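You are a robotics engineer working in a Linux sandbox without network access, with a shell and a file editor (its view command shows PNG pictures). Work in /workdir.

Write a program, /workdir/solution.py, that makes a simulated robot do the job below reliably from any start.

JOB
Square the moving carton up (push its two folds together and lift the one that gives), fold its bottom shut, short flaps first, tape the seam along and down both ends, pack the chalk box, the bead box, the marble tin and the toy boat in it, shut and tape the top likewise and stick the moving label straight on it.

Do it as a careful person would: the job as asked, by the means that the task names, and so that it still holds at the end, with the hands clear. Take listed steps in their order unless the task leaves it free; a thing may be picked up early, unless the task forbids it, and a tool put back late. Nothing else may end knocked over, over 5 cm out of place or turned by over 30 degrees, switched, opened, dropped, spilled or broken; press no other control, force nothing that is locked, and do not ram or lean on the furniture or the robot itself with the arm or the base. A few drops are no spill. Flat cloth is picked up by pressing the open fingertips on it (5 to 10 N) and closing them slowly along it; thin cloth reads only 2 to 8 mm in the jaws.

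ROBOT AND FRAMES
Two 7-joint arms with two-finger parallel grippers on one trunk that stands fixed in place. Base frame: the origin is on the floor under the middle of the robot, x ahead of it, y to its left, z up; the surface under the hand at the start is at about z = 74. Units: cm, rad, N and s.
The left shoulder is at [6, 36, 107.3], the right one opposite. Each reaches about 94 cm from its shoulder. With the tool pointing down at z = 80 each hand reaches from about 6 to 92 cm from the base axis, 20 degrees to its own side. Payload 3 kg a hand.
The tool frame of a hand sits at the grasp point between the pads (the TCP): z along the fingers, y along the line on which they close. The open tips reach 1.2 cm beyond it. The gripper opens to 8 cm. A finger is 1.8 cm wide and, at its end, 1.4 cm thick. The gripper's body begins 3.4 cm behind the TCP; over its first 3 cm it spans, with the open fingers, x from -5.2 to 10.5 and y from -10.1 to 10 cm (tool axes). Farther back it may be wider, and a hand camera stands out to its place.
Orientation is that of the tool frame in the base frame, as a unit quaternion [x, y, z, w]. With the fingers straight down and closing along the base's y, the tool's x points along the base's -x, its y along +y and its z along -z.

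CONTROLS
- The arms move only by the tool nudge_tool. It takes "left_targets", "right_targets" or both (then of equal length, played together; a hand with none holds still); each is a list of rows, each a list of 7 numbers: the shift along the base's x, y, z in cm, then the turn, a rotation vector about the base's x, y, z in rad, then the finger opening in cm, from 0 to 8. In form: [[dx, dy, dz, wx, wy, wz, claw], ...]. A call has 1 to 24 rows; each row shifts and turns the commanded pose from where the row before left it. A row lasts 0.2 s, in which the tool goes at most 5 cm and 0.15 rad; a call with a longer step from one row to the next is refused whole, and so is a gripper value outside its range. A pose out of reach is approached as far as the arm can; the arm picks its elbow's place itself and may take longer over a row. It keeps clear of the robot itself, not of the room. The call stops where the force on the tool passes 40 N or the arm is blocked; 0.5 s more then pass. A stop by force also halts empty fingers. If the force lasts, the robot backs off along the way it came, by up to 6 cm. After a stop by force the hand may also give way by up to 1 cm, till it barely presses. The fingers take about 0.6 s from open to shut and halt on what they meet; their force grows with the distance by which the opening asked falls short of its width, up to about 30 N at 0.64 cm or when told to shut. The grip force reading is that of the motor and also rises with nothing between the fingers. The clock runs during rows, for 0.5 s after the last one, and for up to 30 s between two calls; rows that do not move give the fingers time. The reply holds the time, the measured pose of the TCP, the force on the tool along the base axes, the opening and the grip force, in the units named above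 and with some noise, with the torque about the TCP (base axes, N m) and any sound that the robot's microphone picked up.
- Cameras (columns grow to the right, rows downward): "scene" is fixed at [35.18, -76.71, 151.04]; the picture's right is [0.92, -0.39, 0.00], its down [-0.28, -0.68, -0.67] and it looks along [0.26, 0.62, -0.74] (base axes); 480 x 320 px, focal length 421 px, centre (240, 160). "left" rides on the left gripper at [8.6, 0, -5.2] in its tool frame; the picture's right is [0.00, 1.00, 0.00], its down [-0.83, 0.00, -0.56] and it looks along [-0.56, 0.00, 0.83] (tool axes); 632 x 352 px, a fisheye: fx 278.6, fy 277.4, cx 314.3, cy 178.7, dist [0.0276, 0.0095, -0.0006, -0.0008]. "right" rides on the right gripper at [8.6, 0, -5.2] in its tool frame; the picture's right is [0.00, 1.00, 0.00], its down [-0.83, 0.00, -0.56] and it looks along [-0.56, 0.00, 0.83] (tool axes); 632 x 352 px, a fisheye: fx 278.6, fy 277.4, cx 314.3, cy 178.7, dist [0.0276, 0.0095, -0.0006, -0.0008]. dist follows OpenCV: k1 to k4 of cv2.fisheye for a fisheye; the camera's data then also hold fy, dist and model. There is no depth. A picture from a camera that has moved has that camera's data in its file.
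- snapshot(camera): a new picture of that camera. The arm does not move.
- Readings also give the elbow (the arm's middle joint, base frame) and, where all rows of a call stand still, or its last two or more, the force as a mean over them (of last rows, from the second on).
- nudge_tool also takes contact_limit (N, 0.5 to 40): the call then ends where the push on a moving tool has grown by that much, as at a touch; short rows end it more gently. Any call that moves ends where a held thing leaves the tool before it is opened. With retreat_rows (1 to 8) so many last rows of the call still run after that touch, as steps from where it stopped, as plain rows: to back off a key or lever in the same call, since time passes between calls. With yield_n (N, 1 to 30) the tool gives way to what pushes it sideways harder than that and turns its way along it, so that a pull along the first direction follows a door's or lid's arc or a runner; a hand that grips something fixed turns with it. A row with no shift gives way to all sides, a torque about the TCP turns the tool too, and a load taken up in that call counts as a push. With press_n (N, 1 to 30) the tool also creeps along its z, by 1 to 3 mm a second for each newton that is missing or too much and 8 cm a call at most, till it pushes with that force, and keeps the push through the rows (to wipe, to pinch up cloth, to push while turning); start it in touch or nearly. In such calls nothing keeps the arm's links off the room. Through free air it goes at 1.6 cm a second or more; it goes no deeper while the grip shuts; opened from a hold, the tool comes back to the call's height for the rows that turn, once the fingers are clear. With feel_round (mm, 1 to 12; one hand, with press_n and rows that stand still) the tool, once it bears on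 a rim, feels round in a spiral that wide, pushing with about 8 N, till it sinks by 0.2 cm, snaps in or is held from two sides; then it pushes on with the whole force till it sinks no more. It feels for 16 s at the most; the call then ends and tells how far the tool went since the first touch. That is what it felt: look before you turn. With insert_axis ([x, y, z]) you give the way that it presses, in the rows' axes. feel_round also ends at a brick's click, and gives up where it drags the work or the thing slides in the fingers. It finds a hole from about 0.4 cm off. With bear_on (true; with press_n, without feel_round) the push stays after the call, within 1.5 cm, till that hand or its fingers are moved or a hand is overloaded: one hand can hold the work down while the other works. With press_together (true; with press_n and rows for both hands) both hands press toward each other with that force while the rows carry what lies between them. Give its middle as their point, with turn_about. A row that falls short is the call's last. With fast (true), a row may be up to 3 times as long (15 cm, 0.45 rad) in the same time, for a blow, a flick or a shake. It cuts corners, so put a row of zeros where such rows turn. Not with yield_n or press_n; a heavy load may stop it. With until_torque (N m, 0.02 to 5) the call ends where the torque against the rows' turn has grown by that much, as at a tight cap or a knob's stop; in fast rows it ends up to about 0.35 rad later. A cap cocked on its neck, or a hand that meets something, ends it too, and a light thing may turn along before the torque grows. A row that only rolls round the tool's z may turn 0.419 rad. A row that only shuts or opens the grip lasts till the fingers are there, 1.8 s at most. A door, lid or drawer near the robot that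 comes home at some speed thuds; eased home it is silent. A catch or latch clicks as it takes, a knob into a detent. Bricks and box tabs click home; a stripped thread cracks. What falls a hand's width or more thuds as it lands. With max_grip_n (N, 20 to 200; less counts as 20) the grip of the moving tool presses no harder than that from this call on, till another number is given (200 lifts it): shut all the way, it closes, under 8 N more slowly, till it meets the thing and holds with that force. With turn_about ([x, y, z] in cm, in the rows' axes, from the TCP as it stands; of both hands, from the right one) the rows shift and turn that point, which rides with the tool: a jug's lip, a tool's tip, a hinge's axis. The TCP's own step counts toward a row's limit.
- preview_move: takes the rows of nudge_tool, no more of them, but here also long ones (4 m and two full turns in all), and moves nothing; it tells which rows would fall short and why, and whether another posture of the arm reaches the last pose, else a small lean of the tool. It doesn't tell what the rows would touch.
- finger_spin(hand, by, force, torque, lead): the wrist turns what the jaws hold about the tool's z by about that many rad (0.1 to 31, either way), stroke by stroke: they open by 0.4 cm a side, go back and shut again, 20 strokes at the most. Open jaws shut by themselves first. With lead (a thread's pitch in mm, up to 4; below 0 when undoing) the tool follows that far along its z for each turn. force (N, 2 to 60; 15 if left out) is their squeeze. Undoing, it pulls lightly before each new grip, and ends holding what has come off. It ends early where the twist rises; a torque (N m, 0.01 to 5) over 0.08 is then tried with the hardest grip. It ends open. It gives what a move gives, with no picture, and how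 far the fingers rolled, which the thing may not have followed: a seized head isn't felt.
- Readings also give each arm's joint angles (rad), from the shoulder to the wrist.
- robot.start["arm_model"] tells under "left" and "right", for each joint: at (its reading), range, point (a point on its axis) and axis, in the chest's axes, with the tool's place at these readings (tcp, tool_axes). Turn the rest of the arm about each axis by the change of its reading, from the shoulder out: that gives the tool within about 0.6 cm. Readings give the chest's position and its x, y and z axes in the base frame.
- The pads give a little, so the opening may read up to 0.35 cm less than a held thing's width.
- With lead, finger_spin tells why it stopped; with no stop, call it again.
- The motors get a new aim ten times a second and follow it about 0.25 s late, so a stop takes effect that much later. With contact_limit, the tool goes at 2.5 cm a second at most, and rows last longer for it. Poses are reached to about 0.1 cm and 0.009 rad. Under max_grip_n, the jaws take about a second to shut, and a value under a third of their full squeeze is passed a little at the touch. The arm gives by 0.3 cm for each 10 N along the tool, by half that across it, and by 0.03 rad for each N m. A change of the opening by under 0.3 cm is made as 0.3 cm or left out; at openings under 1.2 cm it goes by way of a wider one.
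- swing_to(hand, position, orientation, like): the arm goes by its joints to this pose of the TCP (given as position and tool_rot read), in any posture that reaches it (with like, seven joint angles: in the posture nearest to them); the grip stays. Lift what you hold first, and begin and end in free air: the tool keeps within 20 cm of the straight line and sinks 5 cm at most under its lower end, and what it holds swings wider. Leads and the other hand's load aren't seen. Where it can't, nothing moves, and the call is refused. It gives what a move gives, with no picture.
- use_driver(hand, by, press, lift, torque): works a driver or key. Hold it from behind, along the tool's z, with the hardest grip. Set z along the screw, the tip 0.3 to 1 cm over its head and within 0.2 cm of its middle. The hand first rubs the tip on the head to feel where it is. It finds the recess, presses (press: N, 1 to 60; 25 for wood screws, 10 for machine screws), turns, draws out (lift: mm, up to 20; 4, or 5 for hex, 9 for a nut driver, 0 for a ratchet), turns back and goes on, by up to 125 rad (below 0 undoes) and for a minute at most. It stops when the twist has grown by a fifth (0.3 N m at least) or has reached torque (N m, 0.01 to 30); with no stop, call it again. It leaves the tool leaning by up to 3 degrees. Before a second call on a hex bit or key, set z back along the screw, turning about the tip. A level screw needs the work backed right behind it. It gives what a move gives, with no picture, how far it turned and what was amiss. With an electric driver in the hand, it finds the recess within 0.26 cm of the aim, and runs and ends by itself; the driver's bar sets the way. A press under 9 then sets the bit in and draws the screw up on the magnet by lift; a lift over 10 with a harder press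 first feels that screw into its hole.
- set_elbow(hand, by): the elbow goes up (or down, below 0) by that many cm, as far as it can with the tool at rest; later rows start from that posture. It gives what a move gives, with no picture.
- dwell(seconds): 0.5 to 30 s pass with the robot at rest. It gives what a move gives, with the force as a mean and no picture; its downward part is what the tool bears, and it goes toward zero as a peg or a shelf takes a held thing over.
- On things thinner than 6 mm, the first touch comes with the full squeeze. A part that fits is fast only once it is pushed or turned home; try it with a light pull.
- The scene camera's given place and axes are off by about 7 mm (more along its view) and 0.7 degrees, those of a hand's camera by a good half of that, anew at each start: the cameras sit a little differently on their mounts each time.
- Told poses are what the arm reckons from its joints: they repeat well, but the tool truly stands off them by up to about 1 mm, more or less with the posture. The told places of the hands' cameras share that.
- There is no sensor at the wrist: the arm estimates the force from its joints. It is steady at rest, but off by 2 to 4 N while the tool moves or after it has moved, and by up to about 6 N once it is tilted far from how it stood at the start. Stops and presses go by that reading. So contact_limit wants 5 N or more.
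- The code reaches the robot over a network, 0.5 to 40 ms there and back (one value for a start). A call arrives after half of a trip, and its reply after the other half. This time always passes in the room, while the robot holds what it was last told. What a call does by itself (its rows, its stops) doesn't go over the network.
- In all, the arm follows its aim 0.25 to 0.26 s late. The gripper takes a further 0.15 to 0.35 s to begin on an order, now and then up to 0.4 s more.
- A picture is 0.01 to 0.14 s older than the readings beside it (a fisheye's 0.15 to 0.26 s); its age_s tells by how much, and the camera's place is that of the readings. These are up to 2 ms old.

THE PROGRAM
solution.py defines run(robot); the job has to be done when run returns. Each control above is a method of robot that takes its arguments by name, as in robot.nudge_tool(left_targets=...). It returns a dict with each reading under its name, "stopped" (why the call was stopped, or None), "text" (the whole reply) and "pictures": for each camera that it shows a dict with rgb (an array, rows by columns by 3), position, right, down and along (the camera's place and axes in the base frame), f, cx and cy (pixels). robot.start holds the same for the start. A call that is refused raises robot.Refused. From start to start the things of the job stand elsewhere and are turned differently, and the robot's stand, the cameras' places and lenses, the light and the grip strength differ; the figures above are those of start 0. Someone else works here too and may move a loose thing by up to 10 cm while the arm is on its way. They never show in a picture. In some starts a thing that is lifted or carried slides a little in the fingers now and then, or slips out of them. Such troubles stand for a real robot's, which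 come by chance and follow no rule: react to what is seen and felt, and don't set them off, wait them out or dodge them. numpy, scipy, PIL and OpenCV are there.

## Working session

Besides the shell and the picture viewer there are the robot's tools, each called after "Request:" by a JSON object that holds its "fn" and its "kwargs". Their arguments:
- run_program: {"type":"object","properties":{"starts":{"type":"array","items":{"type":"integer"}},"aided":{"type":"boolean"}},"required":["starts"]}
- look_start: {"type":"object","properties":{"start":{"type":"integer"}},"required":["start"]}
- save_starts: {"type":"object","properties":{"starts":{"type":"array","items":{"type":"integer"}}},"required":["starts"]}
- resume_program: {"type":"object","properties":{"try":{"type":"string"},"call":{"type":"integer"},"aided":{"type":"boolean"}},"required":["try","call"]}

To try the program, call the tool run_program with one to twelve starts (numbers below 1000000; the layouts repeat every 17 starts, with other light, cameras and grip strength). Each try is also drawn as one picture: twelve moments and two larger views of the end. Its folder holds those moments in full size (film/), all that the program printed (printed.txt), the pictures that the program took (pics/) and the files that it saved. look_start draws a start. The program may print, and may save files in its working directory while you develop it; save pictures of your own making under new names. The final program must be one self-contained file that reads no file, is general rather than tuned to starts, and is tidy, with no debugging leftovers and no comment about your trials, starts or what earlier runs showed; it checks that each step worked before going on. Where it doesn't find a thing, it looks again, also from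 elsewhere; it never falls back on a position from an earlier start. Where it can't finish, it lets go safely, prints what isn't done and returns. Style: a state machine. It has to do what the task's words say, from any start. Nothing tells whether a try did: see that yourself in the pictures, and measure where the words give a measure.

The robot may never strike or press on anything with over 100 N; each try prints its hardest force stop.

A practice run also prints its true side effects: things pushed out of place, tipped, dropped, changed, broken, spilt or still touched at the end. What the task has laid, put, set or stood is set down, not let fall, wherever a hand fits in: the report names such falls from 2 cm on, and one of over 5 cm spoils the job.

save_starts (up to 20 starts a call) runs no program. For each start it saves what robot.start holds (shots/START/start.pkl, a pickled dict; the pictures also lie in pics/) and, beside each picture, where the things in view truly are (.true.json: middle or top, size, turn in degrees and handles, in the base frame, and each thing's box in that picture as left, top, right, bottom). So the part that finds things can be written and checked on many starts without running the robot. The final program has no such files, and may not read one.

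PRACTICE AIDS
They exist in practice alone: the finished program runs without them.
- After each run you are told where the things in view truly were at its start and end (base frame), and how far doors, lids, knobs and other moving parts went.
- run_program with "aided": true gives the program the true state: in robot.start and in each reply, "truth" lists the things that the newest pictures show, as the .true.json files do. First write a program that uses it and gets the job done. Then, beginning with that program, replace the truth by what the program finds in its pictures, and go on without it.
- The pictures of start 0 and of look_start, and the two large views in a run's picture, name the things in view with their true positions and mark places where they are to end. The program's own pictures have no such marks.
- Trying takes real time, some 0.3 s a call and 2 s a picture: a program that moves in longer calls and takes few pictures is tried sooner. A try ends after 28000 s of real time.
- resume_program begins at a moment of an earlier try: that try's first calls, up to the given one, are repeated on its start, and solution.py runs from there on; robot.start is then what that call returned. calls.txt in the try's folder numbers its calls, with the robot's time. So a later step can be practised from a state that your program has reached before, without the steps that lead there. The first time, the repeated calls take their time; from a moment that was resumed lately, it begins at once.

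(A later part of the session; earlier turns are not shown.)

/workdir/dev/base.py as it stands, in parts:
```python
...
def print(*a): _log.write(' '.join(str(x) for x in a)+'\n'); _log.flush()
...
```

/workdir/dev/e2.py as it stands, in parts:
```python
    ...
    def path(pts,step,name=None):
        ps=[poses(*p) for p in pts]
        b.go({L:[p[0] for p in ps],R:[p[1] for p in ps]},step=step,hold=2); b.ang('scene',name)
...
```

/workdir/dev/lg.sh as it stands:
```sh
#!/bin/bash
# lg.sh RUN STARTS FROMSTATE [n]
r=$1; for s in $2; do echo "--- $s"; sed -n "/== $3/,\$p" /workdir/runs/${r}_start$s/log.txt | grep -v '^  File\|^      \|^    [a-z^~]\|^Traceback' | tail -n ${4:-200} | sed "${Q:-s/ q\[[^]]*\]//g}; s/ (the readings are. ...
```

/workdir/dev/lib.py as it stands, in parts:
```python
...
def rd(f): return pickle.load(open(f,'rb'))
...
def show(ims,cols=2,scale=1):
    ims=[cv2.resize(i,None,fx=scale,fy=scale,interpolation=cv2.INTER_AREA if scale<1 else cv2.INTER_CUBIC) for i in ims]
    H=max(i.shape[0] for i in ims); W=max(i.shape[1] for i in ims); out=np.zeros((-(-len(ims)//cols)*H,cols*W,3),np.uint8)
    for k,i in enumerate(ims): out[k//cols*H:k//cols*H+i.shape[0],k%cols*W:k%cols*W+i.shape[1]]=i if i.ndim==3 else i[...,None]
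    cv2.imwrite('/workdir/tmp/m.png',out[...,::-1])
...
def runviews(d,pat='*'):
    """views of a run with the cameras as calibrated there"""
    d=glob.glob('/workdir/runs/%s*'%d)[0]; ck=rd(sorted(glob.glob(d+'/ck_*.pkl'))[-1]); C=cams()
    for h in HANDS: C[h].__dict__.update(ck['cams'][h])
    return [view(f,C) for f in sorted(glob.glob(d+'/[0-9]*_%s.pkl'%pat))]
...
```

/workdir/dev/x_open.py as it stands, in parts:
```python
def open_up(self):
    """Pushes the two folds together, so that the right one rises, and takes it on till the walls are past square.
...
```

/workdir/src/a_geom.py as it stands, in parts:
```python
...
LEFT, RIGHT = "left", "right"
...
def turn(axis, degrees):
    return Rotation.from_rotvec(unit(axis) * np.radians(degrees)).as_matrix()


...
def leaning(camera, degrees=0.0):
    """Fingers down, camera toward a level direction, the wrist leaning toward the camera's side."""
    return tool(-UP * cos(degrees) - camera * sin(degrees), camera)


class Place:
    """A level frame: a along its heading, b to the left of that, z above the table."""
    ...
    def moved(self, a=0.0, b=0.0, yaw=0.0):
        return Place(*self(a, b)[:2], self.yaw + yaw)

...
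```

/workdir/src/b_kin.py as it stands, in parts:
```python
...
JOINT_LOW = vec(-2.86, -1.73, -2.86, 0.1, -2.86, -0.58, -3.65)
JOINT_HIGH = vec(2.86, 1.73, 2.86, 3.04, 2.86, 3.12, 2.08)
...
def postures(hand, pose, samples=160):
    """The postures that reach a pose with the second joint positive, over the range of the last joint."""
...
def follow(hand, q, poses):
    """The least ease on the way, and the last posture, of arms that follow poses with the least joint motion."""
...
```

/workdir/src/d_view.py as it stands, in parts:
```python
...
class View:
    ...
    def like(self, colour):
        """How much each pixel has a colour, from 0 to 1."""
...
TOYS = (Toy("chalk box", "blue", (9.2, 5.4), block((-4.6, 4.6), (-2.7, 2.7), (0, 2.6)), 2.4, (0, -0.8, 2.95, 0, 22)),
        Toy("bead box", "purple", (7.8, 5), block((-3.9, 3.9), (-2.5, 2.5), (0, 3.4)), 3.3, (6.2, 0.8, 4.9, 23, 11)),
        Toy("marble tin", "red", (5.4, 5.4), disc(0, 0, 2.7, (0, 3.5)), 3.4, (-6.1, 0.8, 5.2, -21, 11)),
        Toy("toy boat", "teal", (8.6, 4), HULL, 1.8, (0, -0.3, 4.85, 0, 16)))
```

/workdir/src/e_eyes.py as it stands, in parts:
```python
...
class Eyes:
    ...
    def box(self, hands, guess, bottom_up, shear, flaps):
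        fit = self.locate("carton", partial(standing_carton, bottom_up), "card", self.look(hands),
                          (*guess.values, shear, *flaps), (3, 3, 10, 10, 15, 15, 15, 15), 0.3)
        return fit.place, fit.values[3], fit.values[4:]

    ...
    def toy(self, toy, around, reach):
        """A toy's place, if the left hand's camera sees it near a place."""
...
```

```bash
cd /workdir && ls runs | tail -12; bash dev/lg.sh 060 42 open_up 80; cat dev/x_open.py; for s in 34 35 36 37 38 39 40 42; do echo "--$s"; sed -n '/== open_up/,/== stand_up/p' runs/059_start$s/log.txt | grep '^#\|   A\|fit' | sed 's/ q\[[^]]*\]//g' | cut -c1-150 | head -16; done
```

```text
056_start7
057_start7
058_start7
059_start34
059_start35
059_start36
059_start37
059_start38
059_start39
059_start40
059_start42
060_start42
--- 42
== open_up 19 32s
#20 34s L[58.4 6.3 76.8] F[-0.4 0.0 -0.1] o5.0 R[58.3 -33.9 77.4] F[0.9 0.9 0.5] o4.9 
#21 36s L[58.4 5.6 75.4] F[1.1 -0.6 -1.7] o5.0 R[58.4 -33.3 75.9] F[-0.8 -1.4 0.7] o4.9 
#22 40s L[58.7 5.5 75.4] F[0.0 20.7 2.6] o5.0 R[58.5 -33.1 76.8] F[-0.9 -20.9 0.1] o4.9 
#23 41s L[58.6 5.5 75.4] F[0.8 8.3 -2.5] o5.0 R[58.4 -32.8 79.3] F[0.8 -10.9 -1.3] o4.9 
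[(10, 0.8), (15, 0.55)]
   A bw=166 lw=14 ([60.0, -6.3, 74.3], -90.0, 1) [55.5, -6.3, 82.0]
#25 42s L[58.5 5.7 75.5] F[1.3 8.1 -3.4] o5.0 R[58.4 -32.2 81.8] F[-0.9 -10.9 0.5] o4.9 
[(25, 0.35)]
   A bw=165 lw=15 ([59.9, -6.1, 75.0], -90.0, 4) [55.5, -5.6, 82.6]
#27 44s L[58.4 5.7 75.6] F[0.1 3.6 -2.4] o5.0 R[58.4 -29.9 85.5] F[-0.5 -3.6 -1.7] o4.9 
[(35, 0.2), (42, 0.1)]
   A bw=144 lw=36 ([59.9, -6.2, 74.7], -90.0, 2) [55.4, -6.0, 82.4]
#29 46s L[58.5 5.6 75.7] F[0.0 0.5 -1.7] o5.0 R[58.4 -32.1 81.7] F[-0.1 -0.5 -0.7] o4.9 
[(35, 0), (25, 0)]
   A bw=159 lw=21 ([59.9, -6.3, 74.4], -90.0, 2) [55.3, -6.2, 82.0]
#31 48s L[58.5 6.4 75.5] F[1.5 -0.8 -0.1] o5.0 R[58.4 -33.9 78.5] F[-1.3 -0.2 -1.2] o4.9 
[(14, -0.3), (12, -0.8)]
   A bw=171 lw=9 ([59.9, -6.3, 74.2], -90.0, 0) [55.5, -6.3, 81.8]
#33 49s L[58.5 5.6 75.6] F[1.1 -0.2 -0.2] o5.0 R[58.4 -33.0 77.2] F[0.1 -1.1 -0.6] o4.9 
[(12, -0.8, 1.8), (14, 0, 1.8)]
   A bw=171 lw=9 ([59.9, -6.2, 74.2], -90.0, 0) [55.4, -6.2, 81.8]
#35 50s L[58.5 5.7 75.6] F[1.2 5.7 -0.4] o5.0 R[58.5 -32.6 78.8] F[-1.6 -7.0 -1.5] o4.9 
[(20, 0.2, 1.8)]
   A bw=167 lw=13 ([59.9, -6.1, 74.2], -90.0, 0) [55.5, -6.1, 81.9]
#37 52s L[58.5 5.8 75.7] F[0.6 7.9 -1.4] o5.0 R[58.4 -31.8 81.2] F[-0.3 -8.7 -0.8] o4.9 
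[(30, 0.2, 1.8)]
   A bw=157 lw=23 ([60.0, -6.1, 74.2], -90.0, 0) [55.5, -6.1, 81.9]
#39 53s L[58.5 4.8 75.6] F[1.1 11.5 -0.9] o5.0 R[58.4 -31.7 83.5] F[1.7 -9.3 3.0] o4.9 
40
   A bw=148 lw=32 ([60.0, -7.1, 74.2], -90.0, 0) [55.5, -7.1, 81.9]
#41 55s L[58.6 1.4 75.7] F[0.2 15.7 -0.7] o5.0 R[58.5 -33.6 85.5] F[1.4 -11.0 6.4] o4.9 
50
   A bw=137 lw=43 ([60.0, -10.6, 74.3], -90.0, 1) [55.6, -10.7, 82.0]
#43 56s L[58.6 0.4 76.0] F[-0.6 17.2 0.2] o5.0 R[58.6 -32.9 87.2] F[-0.5 -15.1 12.6] o4.9 
60
   A bw=127 lw=54 ([60.0, -11.8, 74.5], -90.0, 2) [55.6, -12.0, 82.2]
{'stopped': None, 'text': 'every row is in reach', 'every row is in reach': '', 'truth': [{'name': 'moving carton', 'centre': [60.0, -11.8, 74.5], 'size': [22.0, 10.1, 0.4], 'yaw': -90.0, 'tilt': 2, '
{'stopped': None, 'text': 'left hand would fall short: row 2 (row 2: the arm is stretched; short by 58.2 cm and 0.0 rad; no clear posture reaches the last pose from here)', 'left hand would fall short
{'stopped': None, 'text': 'every row is in reach', 'every row is in reach': '', 'truth': [{'name': 'moving carton', 'centre': [60.0, -11.8, 74.5], 'size': [22.0, 10.1, 0.4], 'yaw': -90.0, 'tilt': 2, '
def open_up(self):
    """Pushes the two folds together, so that the right one rises, and takes it on till the walls are past square.

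    The left hand has to lean away from the rising wall; the carton slides right so that it stays off the toys.
    """
    arms, start = self.arms, self.flat.moved(a=-18.5)
    aside, ahead = max(0, 13.5 - (self.lane[1] - start.y)), max(0, 54 - start.x)
    body = np.array([[-4.3, 0, -5.2], [-4.3, 0, -8.7]])

    def poses(angle, squeeze, lower=0.0, share=0.0):
        at = start.moved(aside * share * np.interp(angle, [30, 55], [0, 1]), ahead * share - 1.3)
        lean = np.clip(angle - 46, 0, 28)
        axes, height = leaning(-at.a, lean), np.interp(angle, [10, 25], [0.25, 0.55]) + 2.3 * sin(lean)
        corners = at.local(at(0, 0, height - CARD) + body @ axes.T)
        fold = CARD * sin(angle) + max(0, *(corners[:, 0] - corners[:, 2] * cos(angle) / sin(angle)))
        right = fold + 22 + 15 * cos(angle) + CARD * sin(angle) + lower * max(0, -cos(angle))
        return (touching(at(squeeze, 0, height), axes, vec(-0.9, 0, 1.2), 5),
                touching(at(right - squeeze, 0, 0.28 + 15 * sin(angle) - lower), turn(at.b, 5) @ leaning(-at.a),
                         vec(0.9, 0, 1.2), 5))

    def play(stages, **options):
        arms.move(dict(zip(HANDS, zip(*(poses(*stage) for stage in stages)))), **options)

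    beside = poses(2, -0.65)
    arms.move({hand: [raised(pose, z * UP) for z in (9, 3, 1.5)] for hand, pose in zip(HANDS, beside)})
    play([(2, -0.65), (2, 0)], step=0.3)
    play([(2, 1.1), (5, 1.1)], step=0.13)
    if min(-SIDE[hand] * arms.force(hand) @ start.a for hand in HANDS) < 10:
        raise Trouble("a finger missed its fold")
    def peek(w): arms.call('snapshot',camera='right'); log(w); angles()
    for st in [[(10, 0.8), (15, 0.55)], [(25, 0.35)], [(35, 0.2), (42, 0.1)], [(35, 0), (25, 0)], [(14, -0.3), (12, -0.8)],
          [(12, -0.8, 1.8), (14, 0, 1.8)], [(20, 0.2, 1.8)], [(30, 0.2, 1.8)]]:
        play(st,step=0.8); peek(st)
    for ang in (40,50,60):
        play([(angle, 0.15, 1.8, np.interp(angle, [30, 50], [0, 1])) for angle in (ang-5,ang)], step=1.0); peek(ang)
    r=arms.robot.preview_move(right_targets=[[0,0,12,0,0,0,5],[0,-10,15,0,0,3.1,5],[0,0,-10,0,0,0,5]]); log(r)
    r=arms.robot.preview_move(right_targets=[[0,0,12,0,0,0,5],[0,0,3,0,0,0,5]],left_targets=[[0,0,12,0,0,0,5],[80,0,3,0,0,0,5]]); log(r)
    r=arms.robot.preview_move(right_targets=[[0,0,12,0,0,0,5]]); log(r)
Job.open_up=open_up
--34
#20 35s L[49.0 12.7 76.9] F[-0.1 -0.4 0.8] o5.0 R[48.2 -27.6 77.4] F[-1.0 -1.5 0.6] o5.0 
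#21 37s L[49.0 12.1 75.4] F[0.2 0.3 0.2] o5.0 R[48.2 -26.8 75.9] F[0.1 -0.9 -0.1] o5.0 
#22 41s L[49.1 12.0 75.4] F[-1.4 25.2 5.7] o5.0 R[48.3 -26.8 76.7] F[0.0 -26.6 1.5] o5.0 
#23 46s L[49.0 12.2 75.7] F[-0.6 -0.5 0.4] o5.0 R[48.2 -26.3 80.3] F[1.2 -0.5 0.3] o5.0 
#24 50s L[49.1 12.2 75.6] F[0.6 11.0 0.1] o5.0 R[48.3 -25.4 81.1] F[0.4 -12.6 3.8] o5.0 
#25 54s L[52.5 1.2 76.2] F[0.2 2.7 -0.5] o5.0 R[51.8 -27.4 88.1] F[0.7 -3.3 1.6] o5.0 
#26 58s L[52.4 1.2 76.2] F[0.9 4.6 -0.5] o5.0 R[51.9 -23.9 87.5] F[-0.6 -5.0 1.6] o5.0 
#27 61s L[52.6 6.1 75.7] F[-0.1 -0.3 1.6] o5.0 R[51.8 -29.7 83.4] F[-0.5 -1.3 0.0] o5.0 
#28 65s L[53.2 8.1 96.8] F[0.1 0.5 0.0] o5.0 R[50.9 -35.3 102.8] F[0.4 0.2 0.4] o5.0 right hand out of reach, approached as far as the arm can: row 14
--35
#19 31s L[59.9 6.5 76.9] F[0.5 0.7 1.9] o5.0 R[59.9 -33.7 77.4] F[0.9 0.3 2.3] o5.0 
#20 33s L[60.0 5.9 75.4] F[-0.1 1.0 -0.5] o5.0 R[59.9 -33.0 75.9] F[-0.1 -1.3 1.8] o5.0 
#21 37s L[60.1 5.7 75.4] F[-2.0 23.4 4.7] o5.0 R[59.9 -33.0 76.7] F[-1.4 -23.6 -0.1] o5.0 
#22 42s L[59.9 6.0 75.6] F[-1.0 -0.2 0.9] o5.0 R[59.8 -32.5 80.4] F[0.1 -0.3 1.2] o5.0 
#23 46s L[60.0 6.0 75.6] F[-0.1 9.3 -0.5] o5.0 R[59.9 -31.6 81.2] F[1.7 -11.0 2.0] o5.0 
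#24 51s L[59.9 -4.7 76.2] F[-0.5 1.0 -2.3] o5.0 R[59.8 -33.3 88.1] F[0.1 -3.3 1.3] o5.0 
#25 55s L[59.9 -4.7 76.2] F[0.1 2.8 -1.8] o5.0 R[59.8 -29.7 87.5] F[1.7 -3.4 1.3] o5.0 
#26 57s L[59.9 0.0 75.8] F[0.2 -0.1 0.4] o5.0 R[59.8 -35.7 83.4] F[0.8 -1.6 0.6] o5.0 
#27 62s L[60.5 2.1 96.8] F[-0.4 0.4 -0.1] o5.0 R[58.1 -41.1 103.1] F[0.2 1.5 0.9] o5.0 right hand out of reach, approached as far as the arm can: row 
--36
#23 44s L[42.0 20.4 76.9] F[-0.4 0.6 -0.2] o5.0 R[42.2 -19.7 77.5] F[-0.3 -0.9 -1.2] o5.0 
#24 46s L[42.0 19.7 75.4] F[-1.1 0.4 -0.4] o5.0 R[42.2 -19.1 75.9] F[-1.7 -0.2 -0.8] o5.0 
#25 50s L[42.2 19.6 75.4] F[-3.4 26.3 4.4] o5.0 R[42.3 -19.0 76.8] F[0.0 -26.3 0.6] o5.0 
#26 55s L[42.1 19.8 75.6] F[0.3 0.2 -0.1] o5.0 R[42.2 -18.5 80.4] F[-1.1 0.3 -1.1] o5.0 
#27 58s L[42.1 19.9 75.6] F[-2.2 11.9 -1.0] o5.0 R[42.2 -17.6 81.2] F[0.3 -11.9 1.7] o5.0 
#28 64s L[52.7 11.4 76.2] F[0.2 2.2 -2.8] o5.0 R[52.9 -17.2 88.1] F[1.3 -2.6 0.0] o5.0 
#29 67s L[52.7 11.4 76.2] F[2.1 3.2 -0.2] o5.0 R[52.9 -13.6 87.5] F[0.2 -4.5 -0.8] o5.0 
#30 70s L[52.8 15.2 75.7] F[-0.4 0.2 -0.7] o5.0 R[52.9 -20.5 83.4] F[1.0 0.3 -0.9] o5.0 
#31 76s L[54.0 19.6 105.2] F[-1.8 -0.6 0.3] o5.0 R[50.2 -33.5 111.2] F[0.5 -0.5 -1.4] o5.0 
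#32 76s L[54.1 19.8 105.9] F[-0.1 -1.2 0.4] o5.0 R[50.1 -34.1 111.9] F[1.3 0.2 -2.5] o5.0 
   fit [53.7 11.9 -89.0 45.6] 0.74
   fit [53.6 11.9 -89.0 45.7] 0.74
   fit [53.6 11.9 -89.0 45.7] 0.74
   A bw=134 lw=46 ([54.1, 0.7, 74.2], -89.0, 0) [49.6, 0.7, 81.8]
--37
#21 36s L[50.3 28.1 76.9] F[0.7 1.5 0.3] o5.0 R[49.3 -12.2 77.3] F[-0.3 -0.9 -1.0] o5.0 
#22 38s L[50.3 27.4 75.4] F[2.0 0.9 -1.0] o5.0 R[49.3 -11.5 75.8] F[0.0 0.1 -1.2] o5.0 
#23 42s L[50.4 27.4 75.4] F[1.0 25.5 3.4] o5.0 R[49.3 -11.4 76.4] F[-1.1 -24.5 -0.7] o5.0 
#24 47s L[50.3 27.6 75.7] F[0.2 0.3 -1.0] o5.0 R[49.3 -10.9 80.2] F[-0.7 0.3 -0.7] o5.0 
#25 51s L[50.3 27.6 75.7] F[0.5 10.5 -1.2] o5.0 R[49.4 -10.0 81.0] F[-1.0 -9.8 1.2] o5.0 
#26 56s L[52.5 16.7 76.2] F[0.0 4.0 -2.5] o5.0 R[51.7 -12.0 88.0] F[-0.1 -3.6 -0.3] o5.0 
#27 60s L[52.5 16.8 76.2] F[2.0 7.6 -2.1] o5.0 R[51.8 -8.5 87.4] F[-1.8 -7.0 -0.5] o5.0 
#28 62s L[52.6 21.5 75.7] F[1.1 -0.1 -0.4] o5.0 R[51.7 -14.3 83.2] F[0.4 1.1 -2.1] o5.0 
#29 67s L[53.1 23.0 94.4] F[-0.4 0.4 -1.4] o5.0 R[51.1 -18.2 100.6] F[-0.7 -0.5 -1.8] o5.0 right hand out of reach, approached as far as the arm can: 
--38
#24 41s L[45.1 22.6 76.8] F[1.4 0.4 2.1] o5.0 R[45.0 -17.6 77.4] F[1.3 -1.7 0.3] o5.0 
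#25 43s L[45.1 21.9 75.3] F[0.2 2.7 0.4] o5.0 R[45.0 -17.0 75.9] F[0.4 -3.9 -0.3] o5.0 
#26 47s L[45.3 21.8 75.3] F[-1.4 27.7 5.0] o5.0 R[45.1 -17.0 76.7] F[-0.7 -27.5 -0.8] o5.0 
#27 52s L[45.1 22.0 75.5] F[1.5 0.9 1.3] o5.0 R[45.0 -16.4 80.3] F[-0.1 0.1 2.7] o5.0 
#28 56s L[45.2 22.1 75.5] F[0.5 10.9 -0.8] o5.0 R[45.0 -15.6 81.1] F[3.6 -13.8 2.4] o5.0 
#29 61s L[52.7 11.6 76.1] F[0.2 3.7 0.7] o5.0 R[52.6 -18.1 87.8] F[-0.3 -5.9 1.7] o5.0 
#30 62s L[52.7 11.8 76.2] F[0.1 3.9 0.7] o5.0 R[52.7 -16.9 88.1] F[1.2 -4.3 0.1] o5.0 
#31 66s L[52.7 11.7 76.1] F[0.2 7.0 0.8] o5.0 R[52.6 -13.4 87.6] F[-0.9 -6.6 1.8] o5.0 
#32 69s L[52.7 16.2 75.7] F[1.7 0.5 -1.2] o5.0 R[52.6 -19.5 83.3] F[1.1 -2.4 2.5] o5.0 
#33 72s L[53.2 18.0 95.1] F[1.0 -0.9 0.5] o5.0 R[51.6 -24.1 101.5] F[-0.9 -1.1 2.2] o5.0 right hand out of reach, approached as far as the arm can: ro
--39
#21 37s L[42.8 7.9 76.9] F[-1.3 -1.7 -1.2] o5.0 R[42.8 -32.3 77.4] F[0.7 -0.1 1.8] o5.0 
#22 39s L[42.7 7.2 75.4] F[-0.1 1.2 -1.1] o5.0 R[42.9 -31.6 76.0] F[0.8 0.4 0.9] o5.0 
#23 43s L[42.9 7.1 75.4] F[-4.4 28.4 5.8] o5.0 R[42.8 -31.6 76.7] F[2.9 -27.2 2.2] o5.0 
#24 48s L[42.7 7.3 75.6] F[-1.4 0.7 0.3] o5.0 R[42.9 -31.2 80.4] F[1.6 0.9 0.9] o5.0 
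#25 52s L[42.8 7.4 75.6] F[-0.5 12.6 0.4] o5.0 R[42.9 -30.2 81.1] F[2.7 -10.7 4.2] o5.0 
#26 56s L[52.7 3.6 76.2] F[0.4 0.8 -2.6] o5.0 R[53.0 -24.9 88.1] F[2.2 -1.0 3.1] o5.0 
#27 60s L[52.8 3.7 76.2] F[0.1 5.4 -2.5] o5.0 R[53.0 -21.5 87.5] F[1.2 -3.0 0.1] o5.0 
#28 63s L[52.8 5.4 75.7] F[-0.1 0.3 -0.7] o5.0 R[53.0 -30.4 83.4] F[1.4 1.3 1.4] o5.0 
#29 68s L[54.0 11.1 105.2] F[-0.4 1.5 -1.4] o5.0 R[50.3 -38.8 111.2] F[1.4 1.1 0.6] o5.0 
#30 69s L[54.1 11.4 106.0] F[1.1 1.6 -0.2] o5.0 R[50.2 -39.1 111.9] F[0.9 1.3 2.2] o5.0 
   fit [54.2 2.8 -89.9 44.2] 0.76
   A bw=136 lw=44 False [49.7, -8.2, 81.8]
--40
#22 39s L[54.0 15.0 76.8] F[-0.6 -0.8 0.0] o5.0 R[54.0 -25.2 77.4] F[-0.2 0.8 0.2] o5.0 
#23 42s L[54.0 14.4 75.3] F[0.7 -0.5 -0.2] o5.0 R[54.0 -24.5 75.9] F[0.1 -1.8 -1.3] o5.0 
#24 45s L[54.2 14.3 75.3] F[-0.7 21.9 2.7] o5.0 R[54.0 -24.4 76.7] F[-1.2 -23.6 -2.3] o5.0 
#25 51s L[54.0 14.5 75.5] F[-1.2 -3.6 0.2] o5.0 R[53.9 -24.0 80.4] F[0.1 -0.8 -0.4] o5.0 
#26 54s L[54.0 14.6 75.5] F[0.4 7.6 1.1] o5.0 R[54.0 -23.0 81.1] F[1.2 -9.7 0.3] o5.0 
#27 59s L[54.0 4.9 76.1] F[-2.2 0.3 -1.2] o5.0 R[54.0 -23.6 88.1] F[-0.5 -5.4 2.6] o5.0 
#28 62s L[54.0 5.0 76.1] F[0.5 1.1 1.7] o5.0 R[53.9 -20.1 87.5] F[-1.7 -6.6 -0.3] o5.0 
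#29 65s L[54.0 9.2 75.7] F[-0.5 -1.7 0.9] o5.0 R[54.0 -26.5 83.4] F[-0.3 -1.5 -0.4] o5.0 
#30 70s L[54.6 11.2 96.0] F[-0.2 -1.5 0.8] o5.0 R[52.2 -31.4 102.3] F[0.0 -1.4 -1.2] o5.0 right hand out of reach, approached as far as the arm can: r
--42
#20 34s L[58.4 6.3 76.9] F[-0.4 1.1 -0.4] o5.0 R[58.4 -33.9 77.5] F[1.0 -0.3 -0.2] o4.9 
#21 36s L[58.5 5.7 75.4] F[1.4 0.4 -1.7] o5.0 R[58.4 -33.2 75.9] F[-0.9 -0.7 0.4] o4.9 
#22 40s L[58.7 5.5 75.4] F[0.7 21.8 2.9] o5.0 R[58.5 -33.1 76.7] F[-1.5 -22.1 1.2] o4.9 
#23 45s L[58.5 5.8 75.6] F[0.3 0.6 -1.0] o5.0 R[58.4 -32.7 80.4] F[0.1 -0.4 -0.3] o4.9 
#24 49s L[58.5 5.8 75.6] F[1.6 10.8 -1.3] o5.0 R[58.5 -31.8 81.2] F[-1.2 -9.2 1.0] o4.9 
#25 53s L[58.6 0.5 76.2] F[0.3 14.2 -0.2] o5.0 R[58.6 -29.2 89.3] F[-2.3 -11.8 23.6] o5.0 
#26 54s L[58.7 0.6 76.1] F[0.8 1.1 -0.8] o5.0 R[58.8 -28.4 89.7] F[1.2 -2.1 2.1] o4.9 stopped in row 4 (right hand): the force on the tool passed its 
```

```bash
cd /workdir && tail -7 runs/060_start42/calls.txt | cut -c1-150; grep -h "fall short\|out of reach" runs/*/log.txt | sed 's/.*\(right\|left\) hand out of reach/\1 hand out of reach/' | sed 's/[0-9.]\+/N/g' | sort | uniq -c | sort -rn | head -12 | cut -c1-260; bash dev/lg.sh 059 36 take_toy 14; tail -c 900 runs/059_start39/printed.txt; ls runs/059_start39 | head -8
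```

```text
41 54.6 s nudge_tool
42 54.6 s snapshot
43 55.9 s nudge_tool
44 55.9 s snapshot
45 55.9 s preview_move
46 55.9 s preview_move
47 55.9 s preview_move
     15     raise Trouble("a move ended early (%s)" % (reply["stopped"] or "out of reach"))
     10 <run_path>NTrouble: a move ended early (out of reach)
      6 left hand out of reach, approached as far as the arm can: row N (row N: joint N at its end (N is at the shoulder); short by N cm and N rad)
      5 right hand out of reach, approached as far as the arm can: row N (row N: joint N, N at its end (N is at the shoulder); short by N cm and N rad)
      3 left hand out of reach, approached as far as the arm can: row N (row N: the arm would meet the other arm; short by N cm and N rad)
      1 {'stopped': None, 'text': 'left hand would fall short: row N (row N: the arm is stretched; short by N cm and N rad; no clear posture reaches the last pose from here)', 'left hand would fall short': 'row N (row N: the arm is stretched; short by N cm and
      1 right hand out of reach, approached as far as the arm can: row N (row N: the arm would meet the other arm; short by N cm and N rad) | heard: snap
      1 right hand out of reach, approached as far as the arm can: row N (row N: the arm would meet the other arm; short by N cm and N rad)
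      1 right hand out of reach, approached as far as the arm can: row N (row N: joint N at its end (N is at the shoulder); short by N cm and N rad)
      1 left hand out of reach, approached as far as the arm can: row N (row N: the arm is stretched; short by N cm and N rad)
      1 left hand out of reach, approached as far as the arm can: row N (row N: joint N, N at its end (N is at the shoulder); short by N cm and N rad)
      1 left hand out of reach, approached as far as the arm can: row N (row N: joint N at its end (N is at the shoulder); short by N cm and N rad) | the left forearm leant
--- 36
== take_toy 165 326s
#166 329s L[51.9 36.8 106.0] F[-2.0 -0.8 0.3] o8.0 R[72.6 -26.8 101.0] F[0.1 -1.1 0.0] o0.0 
   fit [42.6 28.9 -3.4] 0.76
   fit [42.6 28.9 176.6] 0.75
   toy [42.6 28.9 -3.4]
   T chalk box {'centre': [42.5, 29.0, 76.4], 'yaw': -4.0, 'tilt': 0}
#168 333s L[42.6 29.0 89.4] F[1.0 -0.3 0.4] o7.4 
   fit [42.6 28.9 -3.6] 0.89
   fit [42.6 28.9 176.4] 0.89
   toy [42.6 28.9 -3.6]
   T chalk box {'centre': [42.5, 29.0, 76.4], 'yaw': -4.0, 'tilt': 0}
#170 335s L[42.6 28.8 81.5] F[0.1 -0.6 -0.5] o7.4 left hand out of reach: row 5 (row 5: joint 3, 5 at its end (1 is at the shoulder); short by 2.2 cm and 0.017 rad)
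<run_path>.Trouble: a move ended early (out of reach)

005_survey_l.pkl
005_survey_l.png
006_survey_r.pkl
006_survey_r.png
009_survey_l.pkl
009_survey_l.png
010_survey_r.pkl
010_survey_r.png
```

```bash
cd /workdir && bash dev/lg.sh 059 39 stand_up 400 | grep -v '^   fit\|^   T ' | grep -v ' sw ' | sed 's/\(F\[[^]]*\]\) o/\1o/g' | cut -c1-135 | sed -n '1,112p'
```

```text
--- 39
   A bw=127 lw=53 rw=53 ([50.1, -9.7, 86.7], -58.0, 90) [56.7, -5.7, 91.2]
#42 90s R[54.1 -16.0 97.4] F[1.4 1.9 1.2]o5.0 
#43 91s R[54.0 -16.0 97.3] F[1.1 1.8 1.0]o0.3 
#44 96s L[60.6 1.4 97.5] F[-2.3 2.5 3.0]o0.3 R[55.7 -19.9 97.3] F[1.1 0.7 2.6]o0.3 
#45 99s L[62.6 2.6 97.0] F[0.3 -1.5 0.2]o0.3 R[53.6 -21.2 96.9] F[2.7 1.7 4.5]o0.3 
#46 101s L[62.6 2.6 96.9] F[-0.3 0.4 0.2]o5.0 R[53.7 -21.2 96.8] F[2.6 0.3 0.3]o5.1 
#47 103s L[50.5 2.8 107.7] F[-1.1 0.6 0.1]o0.0 R[65.3 -20.9 107.7] F[1.2 0.1 1.2]o0.0 
   A bbf=-24 bw=92 fbf=-24 lw=88 rw=88 ([51.8, -13.8, 86.6], -58.0, 90) [58.4, -9.8, 91.1]
== fold_short 49 103s
#50 104s L[50.9 2.1 98.8] F[-0.7 0.7 -1.9]o0.0 R[66.1 -22.0 98.8] F[1.0 0.6 1.0]o0.0 
#51 110s L[54.9 -4.3 93.4] F[0.5 0.1 -0.2]o0.0 R[62.0 -15.6 93.3] F[1.2 2.0 2.5]o0.0 
#52 110s L[54.5 -3.6 94.8] F[-0.4 0.3 -1.4]o0.0 R[62.5 -16.3 94.8] F[1.8 0.2 1.7]o0.0 
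#53 112s L[51.8 0.7 104.7] F[-0.1 -0.4 -1.2]o0.0 R[65.2 -20.5 104.7] F[0.6 1.5 -0.1]o0.0 
   A bbf=-24 bw=94 fbf=-24 lbf=58 lw=86 rbf=56 rw=86 ([51.7, -13.8, 86.6], -58.0, 90) [58.2, -9.7, 91.1]
== fold_long 55 112s
#56 115s L[70.4 -2.4 109.9] F[-1.1 0.0 0.1]o0.0 R[54.8 -12.4 106.9] F[1.3 0.7 1.6]o8.0 
#57 116s L[70.5 -2.4 98.0] F[-1.4 1.3 -1.1]o0.0 R[54.8 -12.5 96.9] F[1.0 1.5 1.1]o8.0 
#58 117s R[54.8 -12.4 92.5] F[0.7 1.8 5.8]o8.0 
#59 121s L[61.5 -8.1 95.6] F[6.6 4.1 2.3]o0.0 
#60 124s R[50.0 -23.4 97.9] F[1.0 0.9 2.2]o0.0 
#61 125s L[61.0 -8.5 93.8] F[-3.7 2.7 11.1]o0.0 
#62 130s R[59.4 -17.4 93.5] F[0.7 -4.4 7.9]o0.0 
#63 132s L[60.1 0.5 106.3] F[0.0 -0.5 0.6]o0.0 
#64 136s L[55.5 -2.8 106.5] F[0.0 -1.2 -2.3]o8.0 
#65 136s L[55.4 -2.8 101.0] F[-1.6 2.3 -1.3]o8.0 
#66 139s L[54.3 -3.6 94.7] F[0.7 0.6 4.5]o8.0 
#67 140s L[54.1 -3.8 93.5] F[-3.9 0.1 9.4]o7.9 
#68 142s R[62.6 -22.3 105.2] F[3.1 1.2 1.9]o0.0 
#69 145s R[65.5 -21.0 105.7] F[0.9 -0.5 2.7]o0.0 
   A bbf=84 btf=4 bw=93 fbf=87 lbf=90 lw=87 rbf=90 rw=87 ([51.7, -14.4, 86.6], -52.0, 90) [57.8, -9.7, 91.1]
== take_gun 70 145s
#71 148s R[51.3 -46.1 102.0] F[2.0 -1.3 1.5]o7.0 
   gun centre [56.7 -42.4 74.0] -1.7
#73 150s R[50.2 -43.9 80.7] F[3.4 -0.8 1.7]o7.0 
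#74 151s R[51.5 -44.0 78.0] F[1.6 -1.1 3.2]o7.0 
#75 152s R[51.5 -44.0 78.0] F[1.7 0.1 3.1]o2.2 
   gun err centre [0.2 -0.0 -0.1] handle [0.2 -0.0 0.1]
#77 154s R[51.5 -44.0 81.9] F[2.3 -1.1 -2.4]o2.2 
   gun err centre [0.2 -0.1 -0.2] handle [0.1 -0.0 0.1]
== tape 80 157s
   gun err centre [-0.1 0.1 -0.0] handle [-0.5 -0.3 -0.0]
#84 164s R[77.1 -34.2 95.9] F[3.9 0.3 -2.4]o2.2 
#85 165s R[76.9 -34.0 95.9] F[4.0 1.2 -2.4]o2.2 
#86 166s R[76.8 -33.7 95.9] F[4.8 1.6 -2.5]o2.2 
#87 168s R[76.7 -33.6 95.8] F[5.1 1.3 -2.8]o2.2 
#88 169s R[76.6 -33.5 95.9] F[6.4 -1.9 -2.1]o2.2 
#89 170s R[76.5 -33.5 95.9] F[8.4 -2.4 -3.1]o2.2 heard: rip
#90 172s R[77.6 -34.8 95.9] F[3.9 0.7 -1.6]o2.2 heard: rip
#97 181s R[65.8 -19.9 113.4] F[3.0 0.9 -1.8]o2.2 
#98 182s R[65.8 -20.0 113.2] F[3.7 0.7 -0.8]o2.2 
#99 183s R[65.8 -19.9 112.9] F[4.0 -0.2 0.1]o2.2 
#100 184s R[65.8 -19.9 112.7] F[4.5 0.1 -0.2]o2.2 
#101 186s R[65.8 -20.0 112.6] F[5.0 1.0 4.5]o2.2 heard: rip
#102 187s R[65.7 -20.0 112.5] F[5.0 0.2 9.7]o2.2 
#103 190s R[58.8 -10.4 112.6] F[5.2 -0.7 12.6]o2.2 heard: rip, rip
#104 193s L[62.9 1.5 96.5] F[-1.4 -0.4 0.1]o6.0 
#105 197s R[49.1 2.3 112.1] F[4.4 -1.6 9.0]o2.2 heard: rip, rip, rip
#106 201s R[38.7 15.0 99.4] F[4.4 -0.5 -1.3]o2.2 
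#107 202s L[59.5 -1.2 94.5] F[-1.5 0.5 0.5]o6.0 
#108 204s L[59.5 -1.2 93.4] F[-4.3 3.1 11.7]o6.0 
#109 205s R[38.9 14.8 99.4] F[4.5 -0.1 -2.8]o2.2 
#110 206s R[39.0 14.6 99.4] F[4.8 -0.7 -2.9]o2.2 
#111 207s R[39.2 14.4 99.4] F[3.4 -0.5 -3.3]o2.2 
#112 208s R[39.4 14.2 99.4] F[3.4 1.0 -2.2]o2.2 
#113 210s R[39.4 14.1 99.5] F[0.4 2.6 -0.1]o2.2 heard: rip
#114 212s R[39.7 14.3 94.2] F[-0.7 4.2 -1.8]o2.2 heard: rip, rip
#115 215s R[46.7 5.3 105.4] F[0.2 6.5 2.9]o2.2 heard: snap
#116 218s R[42.3 11.0 106.7] F[2.9 -0.1 -2.4]o2.2 
#117 219s L[61.5 18.0 103.5] F[-1.2 -1.0 1.2]o6.0 R[42.4 11.1 118.6] F[4.4 1.9 -3.7]o2.2 
   gun err centre [0.1 -0.0 -0.2] handle [-0.1 -0.2 -0.1]
== return_gun 118 219s
#119 222s R[58.0 -9.7 120.7] F[3.7 -0.4 -2.7]o2.2 
#120 227s R[51.2 -44.0 99.8] F[1.9 -1.2 -3.0]o2.2 
   gun err centre [0.2 -0.1 -0.2] handle [0.1 -0.0 -0.0]
#122 229s R[51.1 -44.0 80.0] F[2.2 -1.5 -3.2]o2.2 
#123 231s R[51.1 -44.0 78.2] F[2.1 -0.9 -2.5]o2.2 
#124 232s R[51.1 -43.9 78.2] F[1.0 -0.5 0.9]o7.0 
#125 233s R[48.3 -43.8 83.4] F[1.7 -0.7 0.4]o7.0 
   gun centre [56.4 -42.4 74.0] -2.3
== turn_over 128 235s
#129 239s L[50.1 0.3 105.7] F[-0.4 1.5 -0.9]o0.0 
   A bbf=90 bw=93 fbf=90 lbf=90 lw=87 rbf=90 ([51.7, -14.6, 86.6], -52.0, 90) [57.7, -9.8, 91.1]
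#132 244s R[69.1 -25.5 101.8] F[1.9 3.0 0.6]o8.0 
#133 246s L[49.5 0.4 85.7] F[-0.7 0.0 -1.7]o8.0 R[66.0 -21.3 85.7] F[2.3 4.5 -0.1]o8.0 
#134 248s L[50.0 -0.4 85.7] F[-9.1 5.9 -1.8]o8.0 R[65.6 -20.8 85.8] F[8.0 -3.6 0.1]o8.0 
#135 250s L[50.1 -0.4 85.7] F[-11.1 8.9 -2.2]o8.0 R[65.6 -20.8 85.8] F[10.2 -6.7 0.6]o8.0 
#136 255s L[64.7 3.8 95.5] F[-3.3 9.2 1.3]o8.0 R[64.6 -21.9 95.4] F[3.4 -6.1 0.5]o8.0 
#137 260s L[63.7 3.9 95.6] F[-1.6 7.8 -0.7]o8.0 R[63.5 -21.8 95.6] F[3.2 -7.3 1.7]o8.0 
#138 265s L[51.5 1.9 83.6] F[-5.3 8.1 0.9]o8.0 R[64.9 -19.9 83.7] F[6.9 -4.6 0.0]o8.0 
#139 268s L[50.9 2.4 82.6] F[-1.2 0.4 -2.1]o8.0 R[65.1 -20.3 82.7] F[2.3 3.4 2.0]o8.0 
#140 270s L[48.2 7.0 102.6] F[-0.2 -0.8 -3.1]o8.0 R[68.1 -24.9 102.5] F[0.5 3.6 1.2]o8.0 
   A bw=93 lbf=90 lw=87 rbf=90 rw=87 ([64.1, -5.2, 79.3], -60.0, 90) [57.5, -9.0, 74.8]
== spread 146 281s
#147 284s L[62.2 -6.6 100.1] F[-1.3 1.1 0.2]o0.0 
#150 290s L[62.3 -6.6 91.2] F[-2.0 0.5 -1.0]o0.0 R[53.0 -12.0 91.2] F[2.5 0.3 1.0]o0.0 
#151 294s L[68.4 -3.1 83.3] F[3.4 1.1 3.4]o0.0 R[47.1 -15.4 83.0] F[-0.9 -1.9 7.3]o0.0 
#152 297s L[66.6 -4.1 98.9] F[-1.9 -0.2 -0.1]o0.0 R[48.7 -14.6 98.9] F[1.7 0.7 -0.2]o0.0 
#153 300s L[53.2 -1.7 100.2] F[-1.0 -1.2 -0.3]o0.0 R[62.0 -16.9 100.1] F[1.6 1.6 0.4]o0.0 
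#154 301s L[53.2 -1.7 91.2] F[-1.6 -0.5 -1.0]o0.0 R[62.1 -16.9 91.2] F[1.2 3.2 1.5]o0.0 
#155 305s L[49.7 4.4 83.0] F[-3.7 4.2 -0.2]o0.0 R[65.6 -23.1 83.0] F[2.2 -2.8 3.3]o0.0 
#156 308s L[50.6 2.7 99.0] F[-1.2 -0.1 -3.0]o0.0 R[64.6 -21.3 98.9] F[1.4 2.4 1.3]o0.0 
#157 309s L[51.1 1.9 105.8] F[0.5 -0.2 -0.6]o0.0 R[64.2 -20.6 105.7] F[0.3 0.9 1.0]o0.0 
   A btf=-65 bw=93 ftf=-62 lbf=90 ltf=-62 lw=87 rbf=90 rtf=-61 rw=87 ([64.0, -5.2, 79.3], -60.0, 90) [57.3, -9.1, 74.8]
== take_toy 159 309s
#160 311s L[56.1 29.1 106.1] F[-0.4 0.6 0.7]o8.0 R[71.1 -32.7 101.1] F[0.1 1.3 0.6]o0.0 
   toy [66.6 39.8 -7.9]
#162 314s L[66.6 39.8 89.6] F[-1.5 0.8 -2.8]o7.4 
   toy [66.4 39.9 -9.2]
#164 316s L[66.4 39.9 79.7] F[-1.0 1.6 -1.9]o7.4 
#165 317s L[66.4 39.9 77.7] F[-1.0 0.6 -2.1]o7.4 
#166 318s L[66.4 39.9 77.7] F[-1.8 0.8 -1.9]o5.4 
```

```bash
cd /workdir && Q='s/xx//' W=260 bash dev/lg.sh 059 36 take_toy 14 | grep '^#'; cat > tmp/t1.py <<'E'
exec(open('/workdir/dev/lib.py').read())
ck=rd(sorted(glob.glob('runs/059_start36/ck_*'))[-1]); box=Place(*ck['job']['box'][1:]); toy=TOYS[0]
def both(hand,pose):
    q=postures(hand,pose); f=q.copy(); f[:,1]*=-1; f[:,0]-=np.pi*np.sign(f[:,0]); f[:,2]-=np.pi*np.sign(f[:,2]); return q,f[((f>JOINT_LOW)&(f<JOINT_HIGH)).all(1)]
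def slot(h): a,b,z,roll,lean=toy.slot; return box(a,b,z+h),turn(box.b,-roll)@leaning(-box.b,-lean)
pl=Place(42.6,28.9,-3.6)
for yaw in (0,180):
    ov=lambda h:(pl(0,0,3.5+h),leaning(pl.moved(yaw=yaw).a,-22))
    P=[ov(12),ov(0),ov(19),slot(17),slot(0)]
    for q in both(LEFT,P[0]):
        if len(q):
            for k in (2,5):
                r,e=follow(LEFT,q,P[:k]); i=np.argmax(r); print(yaw,k,len(q),'%.2f'%r[i],q[i],e[i])
E
python3 tmp/t1.py
```

```text
#166 329s L[51.9 36.8 106.0] F[-2.0 -0.8 0.3] o8.0 q[-1.6 0.7 2.0 2.3 -1.0 1.6 -0.8] R[72.6 -26.8 101.0] F[0.1 -1.1 0.0] o0.0 q[-0.8 1.2 1.5 1.5 -1.0 1.5 -1.5] 
#168 333s L[42.6 29.0 89.4] F[1.0 -0.3 0.4] o7.4 q[-2.2 0.2 2.1 2.9 -1.5 0.1 -1.9] 
#170 335s L[42.6 28.8 81.5] F[0.1 -0.6 -0.5] o7.4 q[-2.7 -0.2 2.9 2.5 -2.9 -0.0 -0.2] left hand out of reach: row 5 (row 5: joint 3, 5 at its end (1 is at the shoulder); short by 2.2 cm and 0.017 rad)
0 2 81 0.18 [-1.8  0.7  1.7  2.9 -1.7  0.6 -1.9] [-1.3  0.9  1.1  2.7 -2.2  0.7 -1.5]
0 5 81 0.16 [-1.8  1.2  1.6  2.9 -1.8  1.1 -2. ] [-0.1  1.2  1.   1.7 -1.6  1.2 -1. ]
0 2 76 -0.43 [-1.4 -0.3  1.4  2.7 -1.8 -0.4 -1.3] [-1.2  0.7  1.   2.7 -2.2  0.5 -1.4]
0 5 76 -0.87 [-1.5 -0.1  1.6  2.5 -2.7 -0.2 -0.4] [-2.4 -0.8  3.1  1.8 -0.7  0.6 -1.3]
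180 2 54 0.58 [-1.4  1.1  1.6  2.5 -0.9  1.4  0.9] [-1.2  1.1  1.2  2.4 -1.2  1.3  0.9]
180 5 54 0.54 [-1.4  0.7  1.6  2.5 -0.7  1.2  0.7] [-0.1  1.2  1.   1.7 -1.6  1.2 -1. ]
180 2 54 -0.48 [ 1.7 -0.1 -1.6  2.5 -0.   1.   0.1] [ 2.8 -0.4 -2.7  2.5 -0.2  0.7  0.3]
180 5 54 -0.62 [ 1.7 -0.2 -1.6  2.5 -0.2  1.   0.2] [ 1.2  0.9 -0.6  1.8  0.1  0.5 -1.8]
```

```bash
cd /workdir && cat > tmp/t2.py <<'E'
exec(open('/workdir/dev/lib.py').read())
d='059_start39'
V=runviews(d); print([os.path.basename(v.file)[:-4] for v in V])
ims=[]
for v in V:
    n=os.path.basename(v.file)
    if n[:3] in('130','342','341') or 'take_label_l' in n or 'stick_label' in n or 'return_gun' in n:
        print(n); ims+= [v.raw,(v.like('roll')*255).astype(np.uint8)]
show(ims[:16],4,0.6)
E
python3 tmp/t2.py; for s in 34 35 36 37 38 39 40 42; do python3 - <<E
exec(open('/workdir/dev/lib.py').read())
ck=rd(glob.glob('runs/059_start$s/ck_*open_up.pkl')[0]); j=ck['job']; low,high=j['lane']; f=j['flat']
print($s,np.array(f[1:]),'front %.1f'%j['front'],'room R %.1f L %.1f'%(f[2]-18.5-low,high-f[2]-18.5), np.array(j['work'][1:]))
E
done; grep -h -B3 '== open_up' runs/059_*/log.txt | grep fit
```

```text
['005_survey_l', '006_survey_r', '009_survey_l', '010_survey_r', '019_place_flat_l', '020_place_flat_r', '031_open_up_l', '041_square_r', '048_square_l', '049_square_r', '054_fold_short_l', '055_fold_short_r', '070_fold_long_r', '072_take_gun_r', '076_take_gun_r', '080_take_gun_r', '083_tape_r', '118_tape_r', '121_return_gun_r', '128_return_gun_r', '130_turn_over_l', '145_turn_over_l', '146_turn_over_r', '158_spread_l', '159_spread_r', '161_take_toy_l', '163_take_toy_l', '169_pack_toy_l', '170_pack_toy_r', '176_pack_toy_l', '178_take_toy_l', '180_take_toy_l', '186_pack_toy_l', '187_pack_toy_r', '193_pack_toy_l',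 '196_take_toy_l', '198_take_toy_l', '204_pack_toy_l', '205_pack_toy_r', '211_pack_toy_l', '213_take_toy_l', '215_take_toy_l', '221_pack_toy_l', '222_pack_toy_r', '228_pack_toy_l', '230_look_box_l', '231_look_box_r', '236_fold_short_l', '237_fold_short_r', '252_fold_long_r', '254_take_gun_r', '258_take_gun_r', '262_take_gun_r', '265_tape_r', '300_tape_r', '303_return_gun_r', '310_return_gun_r', '312_take_label_r', '320_stick_label_l', '324_stick_label_l', '341_press_label_l', '342_press_label_r', '343_press_label_l']
121_return_gun_r.pkl
128_return_gun_r.pkl
130_turn_over_l.pkl
303_return_gun_r.pkl
310_return_gun_r.pkl
320_stick_label_l.pkl
324_stick_label_l.pkl
341_press_label_l.pkl
342_press_label_r.pkl
34 [ 49.9  -7.3 -91.2] front 44.6 room R 3.2 L 2.4 [ 58.  -11.4 119.8]
35 [ 61.1 -13.5 -90.1] front 56.1 room R 3.2 L 2.7 [ 64.1 -17.4 111.4]
36 [ 43.4   0.5 -89.8] front 38.2 room R 4.6 L 4.8 [ 58.   -4.  126.2]
37 [ 51.    8.  -91.4] front 45.7 room R 3.0 L 2.5 [ 58.    4.  132.1]
38 [ 46.4   2.5 -90. ] front 41.1 room R 3.2 L 3.0 [ 58.   -1.7 128. ]
39 [ 44.1 -12.1 -89.7] front 38.9 room R 5.0 L 9.6 [ 58.  -9. 122.]
40 [ 55.2  -5.  -90. ] front 50.0 room R 3.4 L 3.8 [ 58.   -7.7 123.1]
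42 [ 59.7 -13.7 -89.9] front 54.5 room R 4.8 L 7.5 [ 62.5 -12.8 116.2]
   fit [61.7 28.6 -2.6] 0.83
   fit [49.9 -7.3 -91.2] 0.93
   fit [69.6 26.1 80.7] 0.82
   fit [61.1 -13.5 -90.1] 0.92
   fit [51.9 38.8 -0.6] 0.83
   fit [43.4 0.5 -89.8] 0.88
   fit [62.3 44.0 -2.3] 0.83
   fit [51.0 8.0 -91.4] 0.92
   fit [54.3 42.3 82.5] 0.82
   fit [46.4 2.5 -90.0] 0.94
   fit [56.1 31.1 -5.6] 0.71
   fit [44.1 -12.1 -89.7] 0.93
   fit [66.7 32.3 -0.7] 0.84
   fit [55.2 -5.0 -90.0] 0.92
   fit [74.4 29.7 87.1] 0.72
   fit [59.7 -13.7 -89.9] 0.88
```

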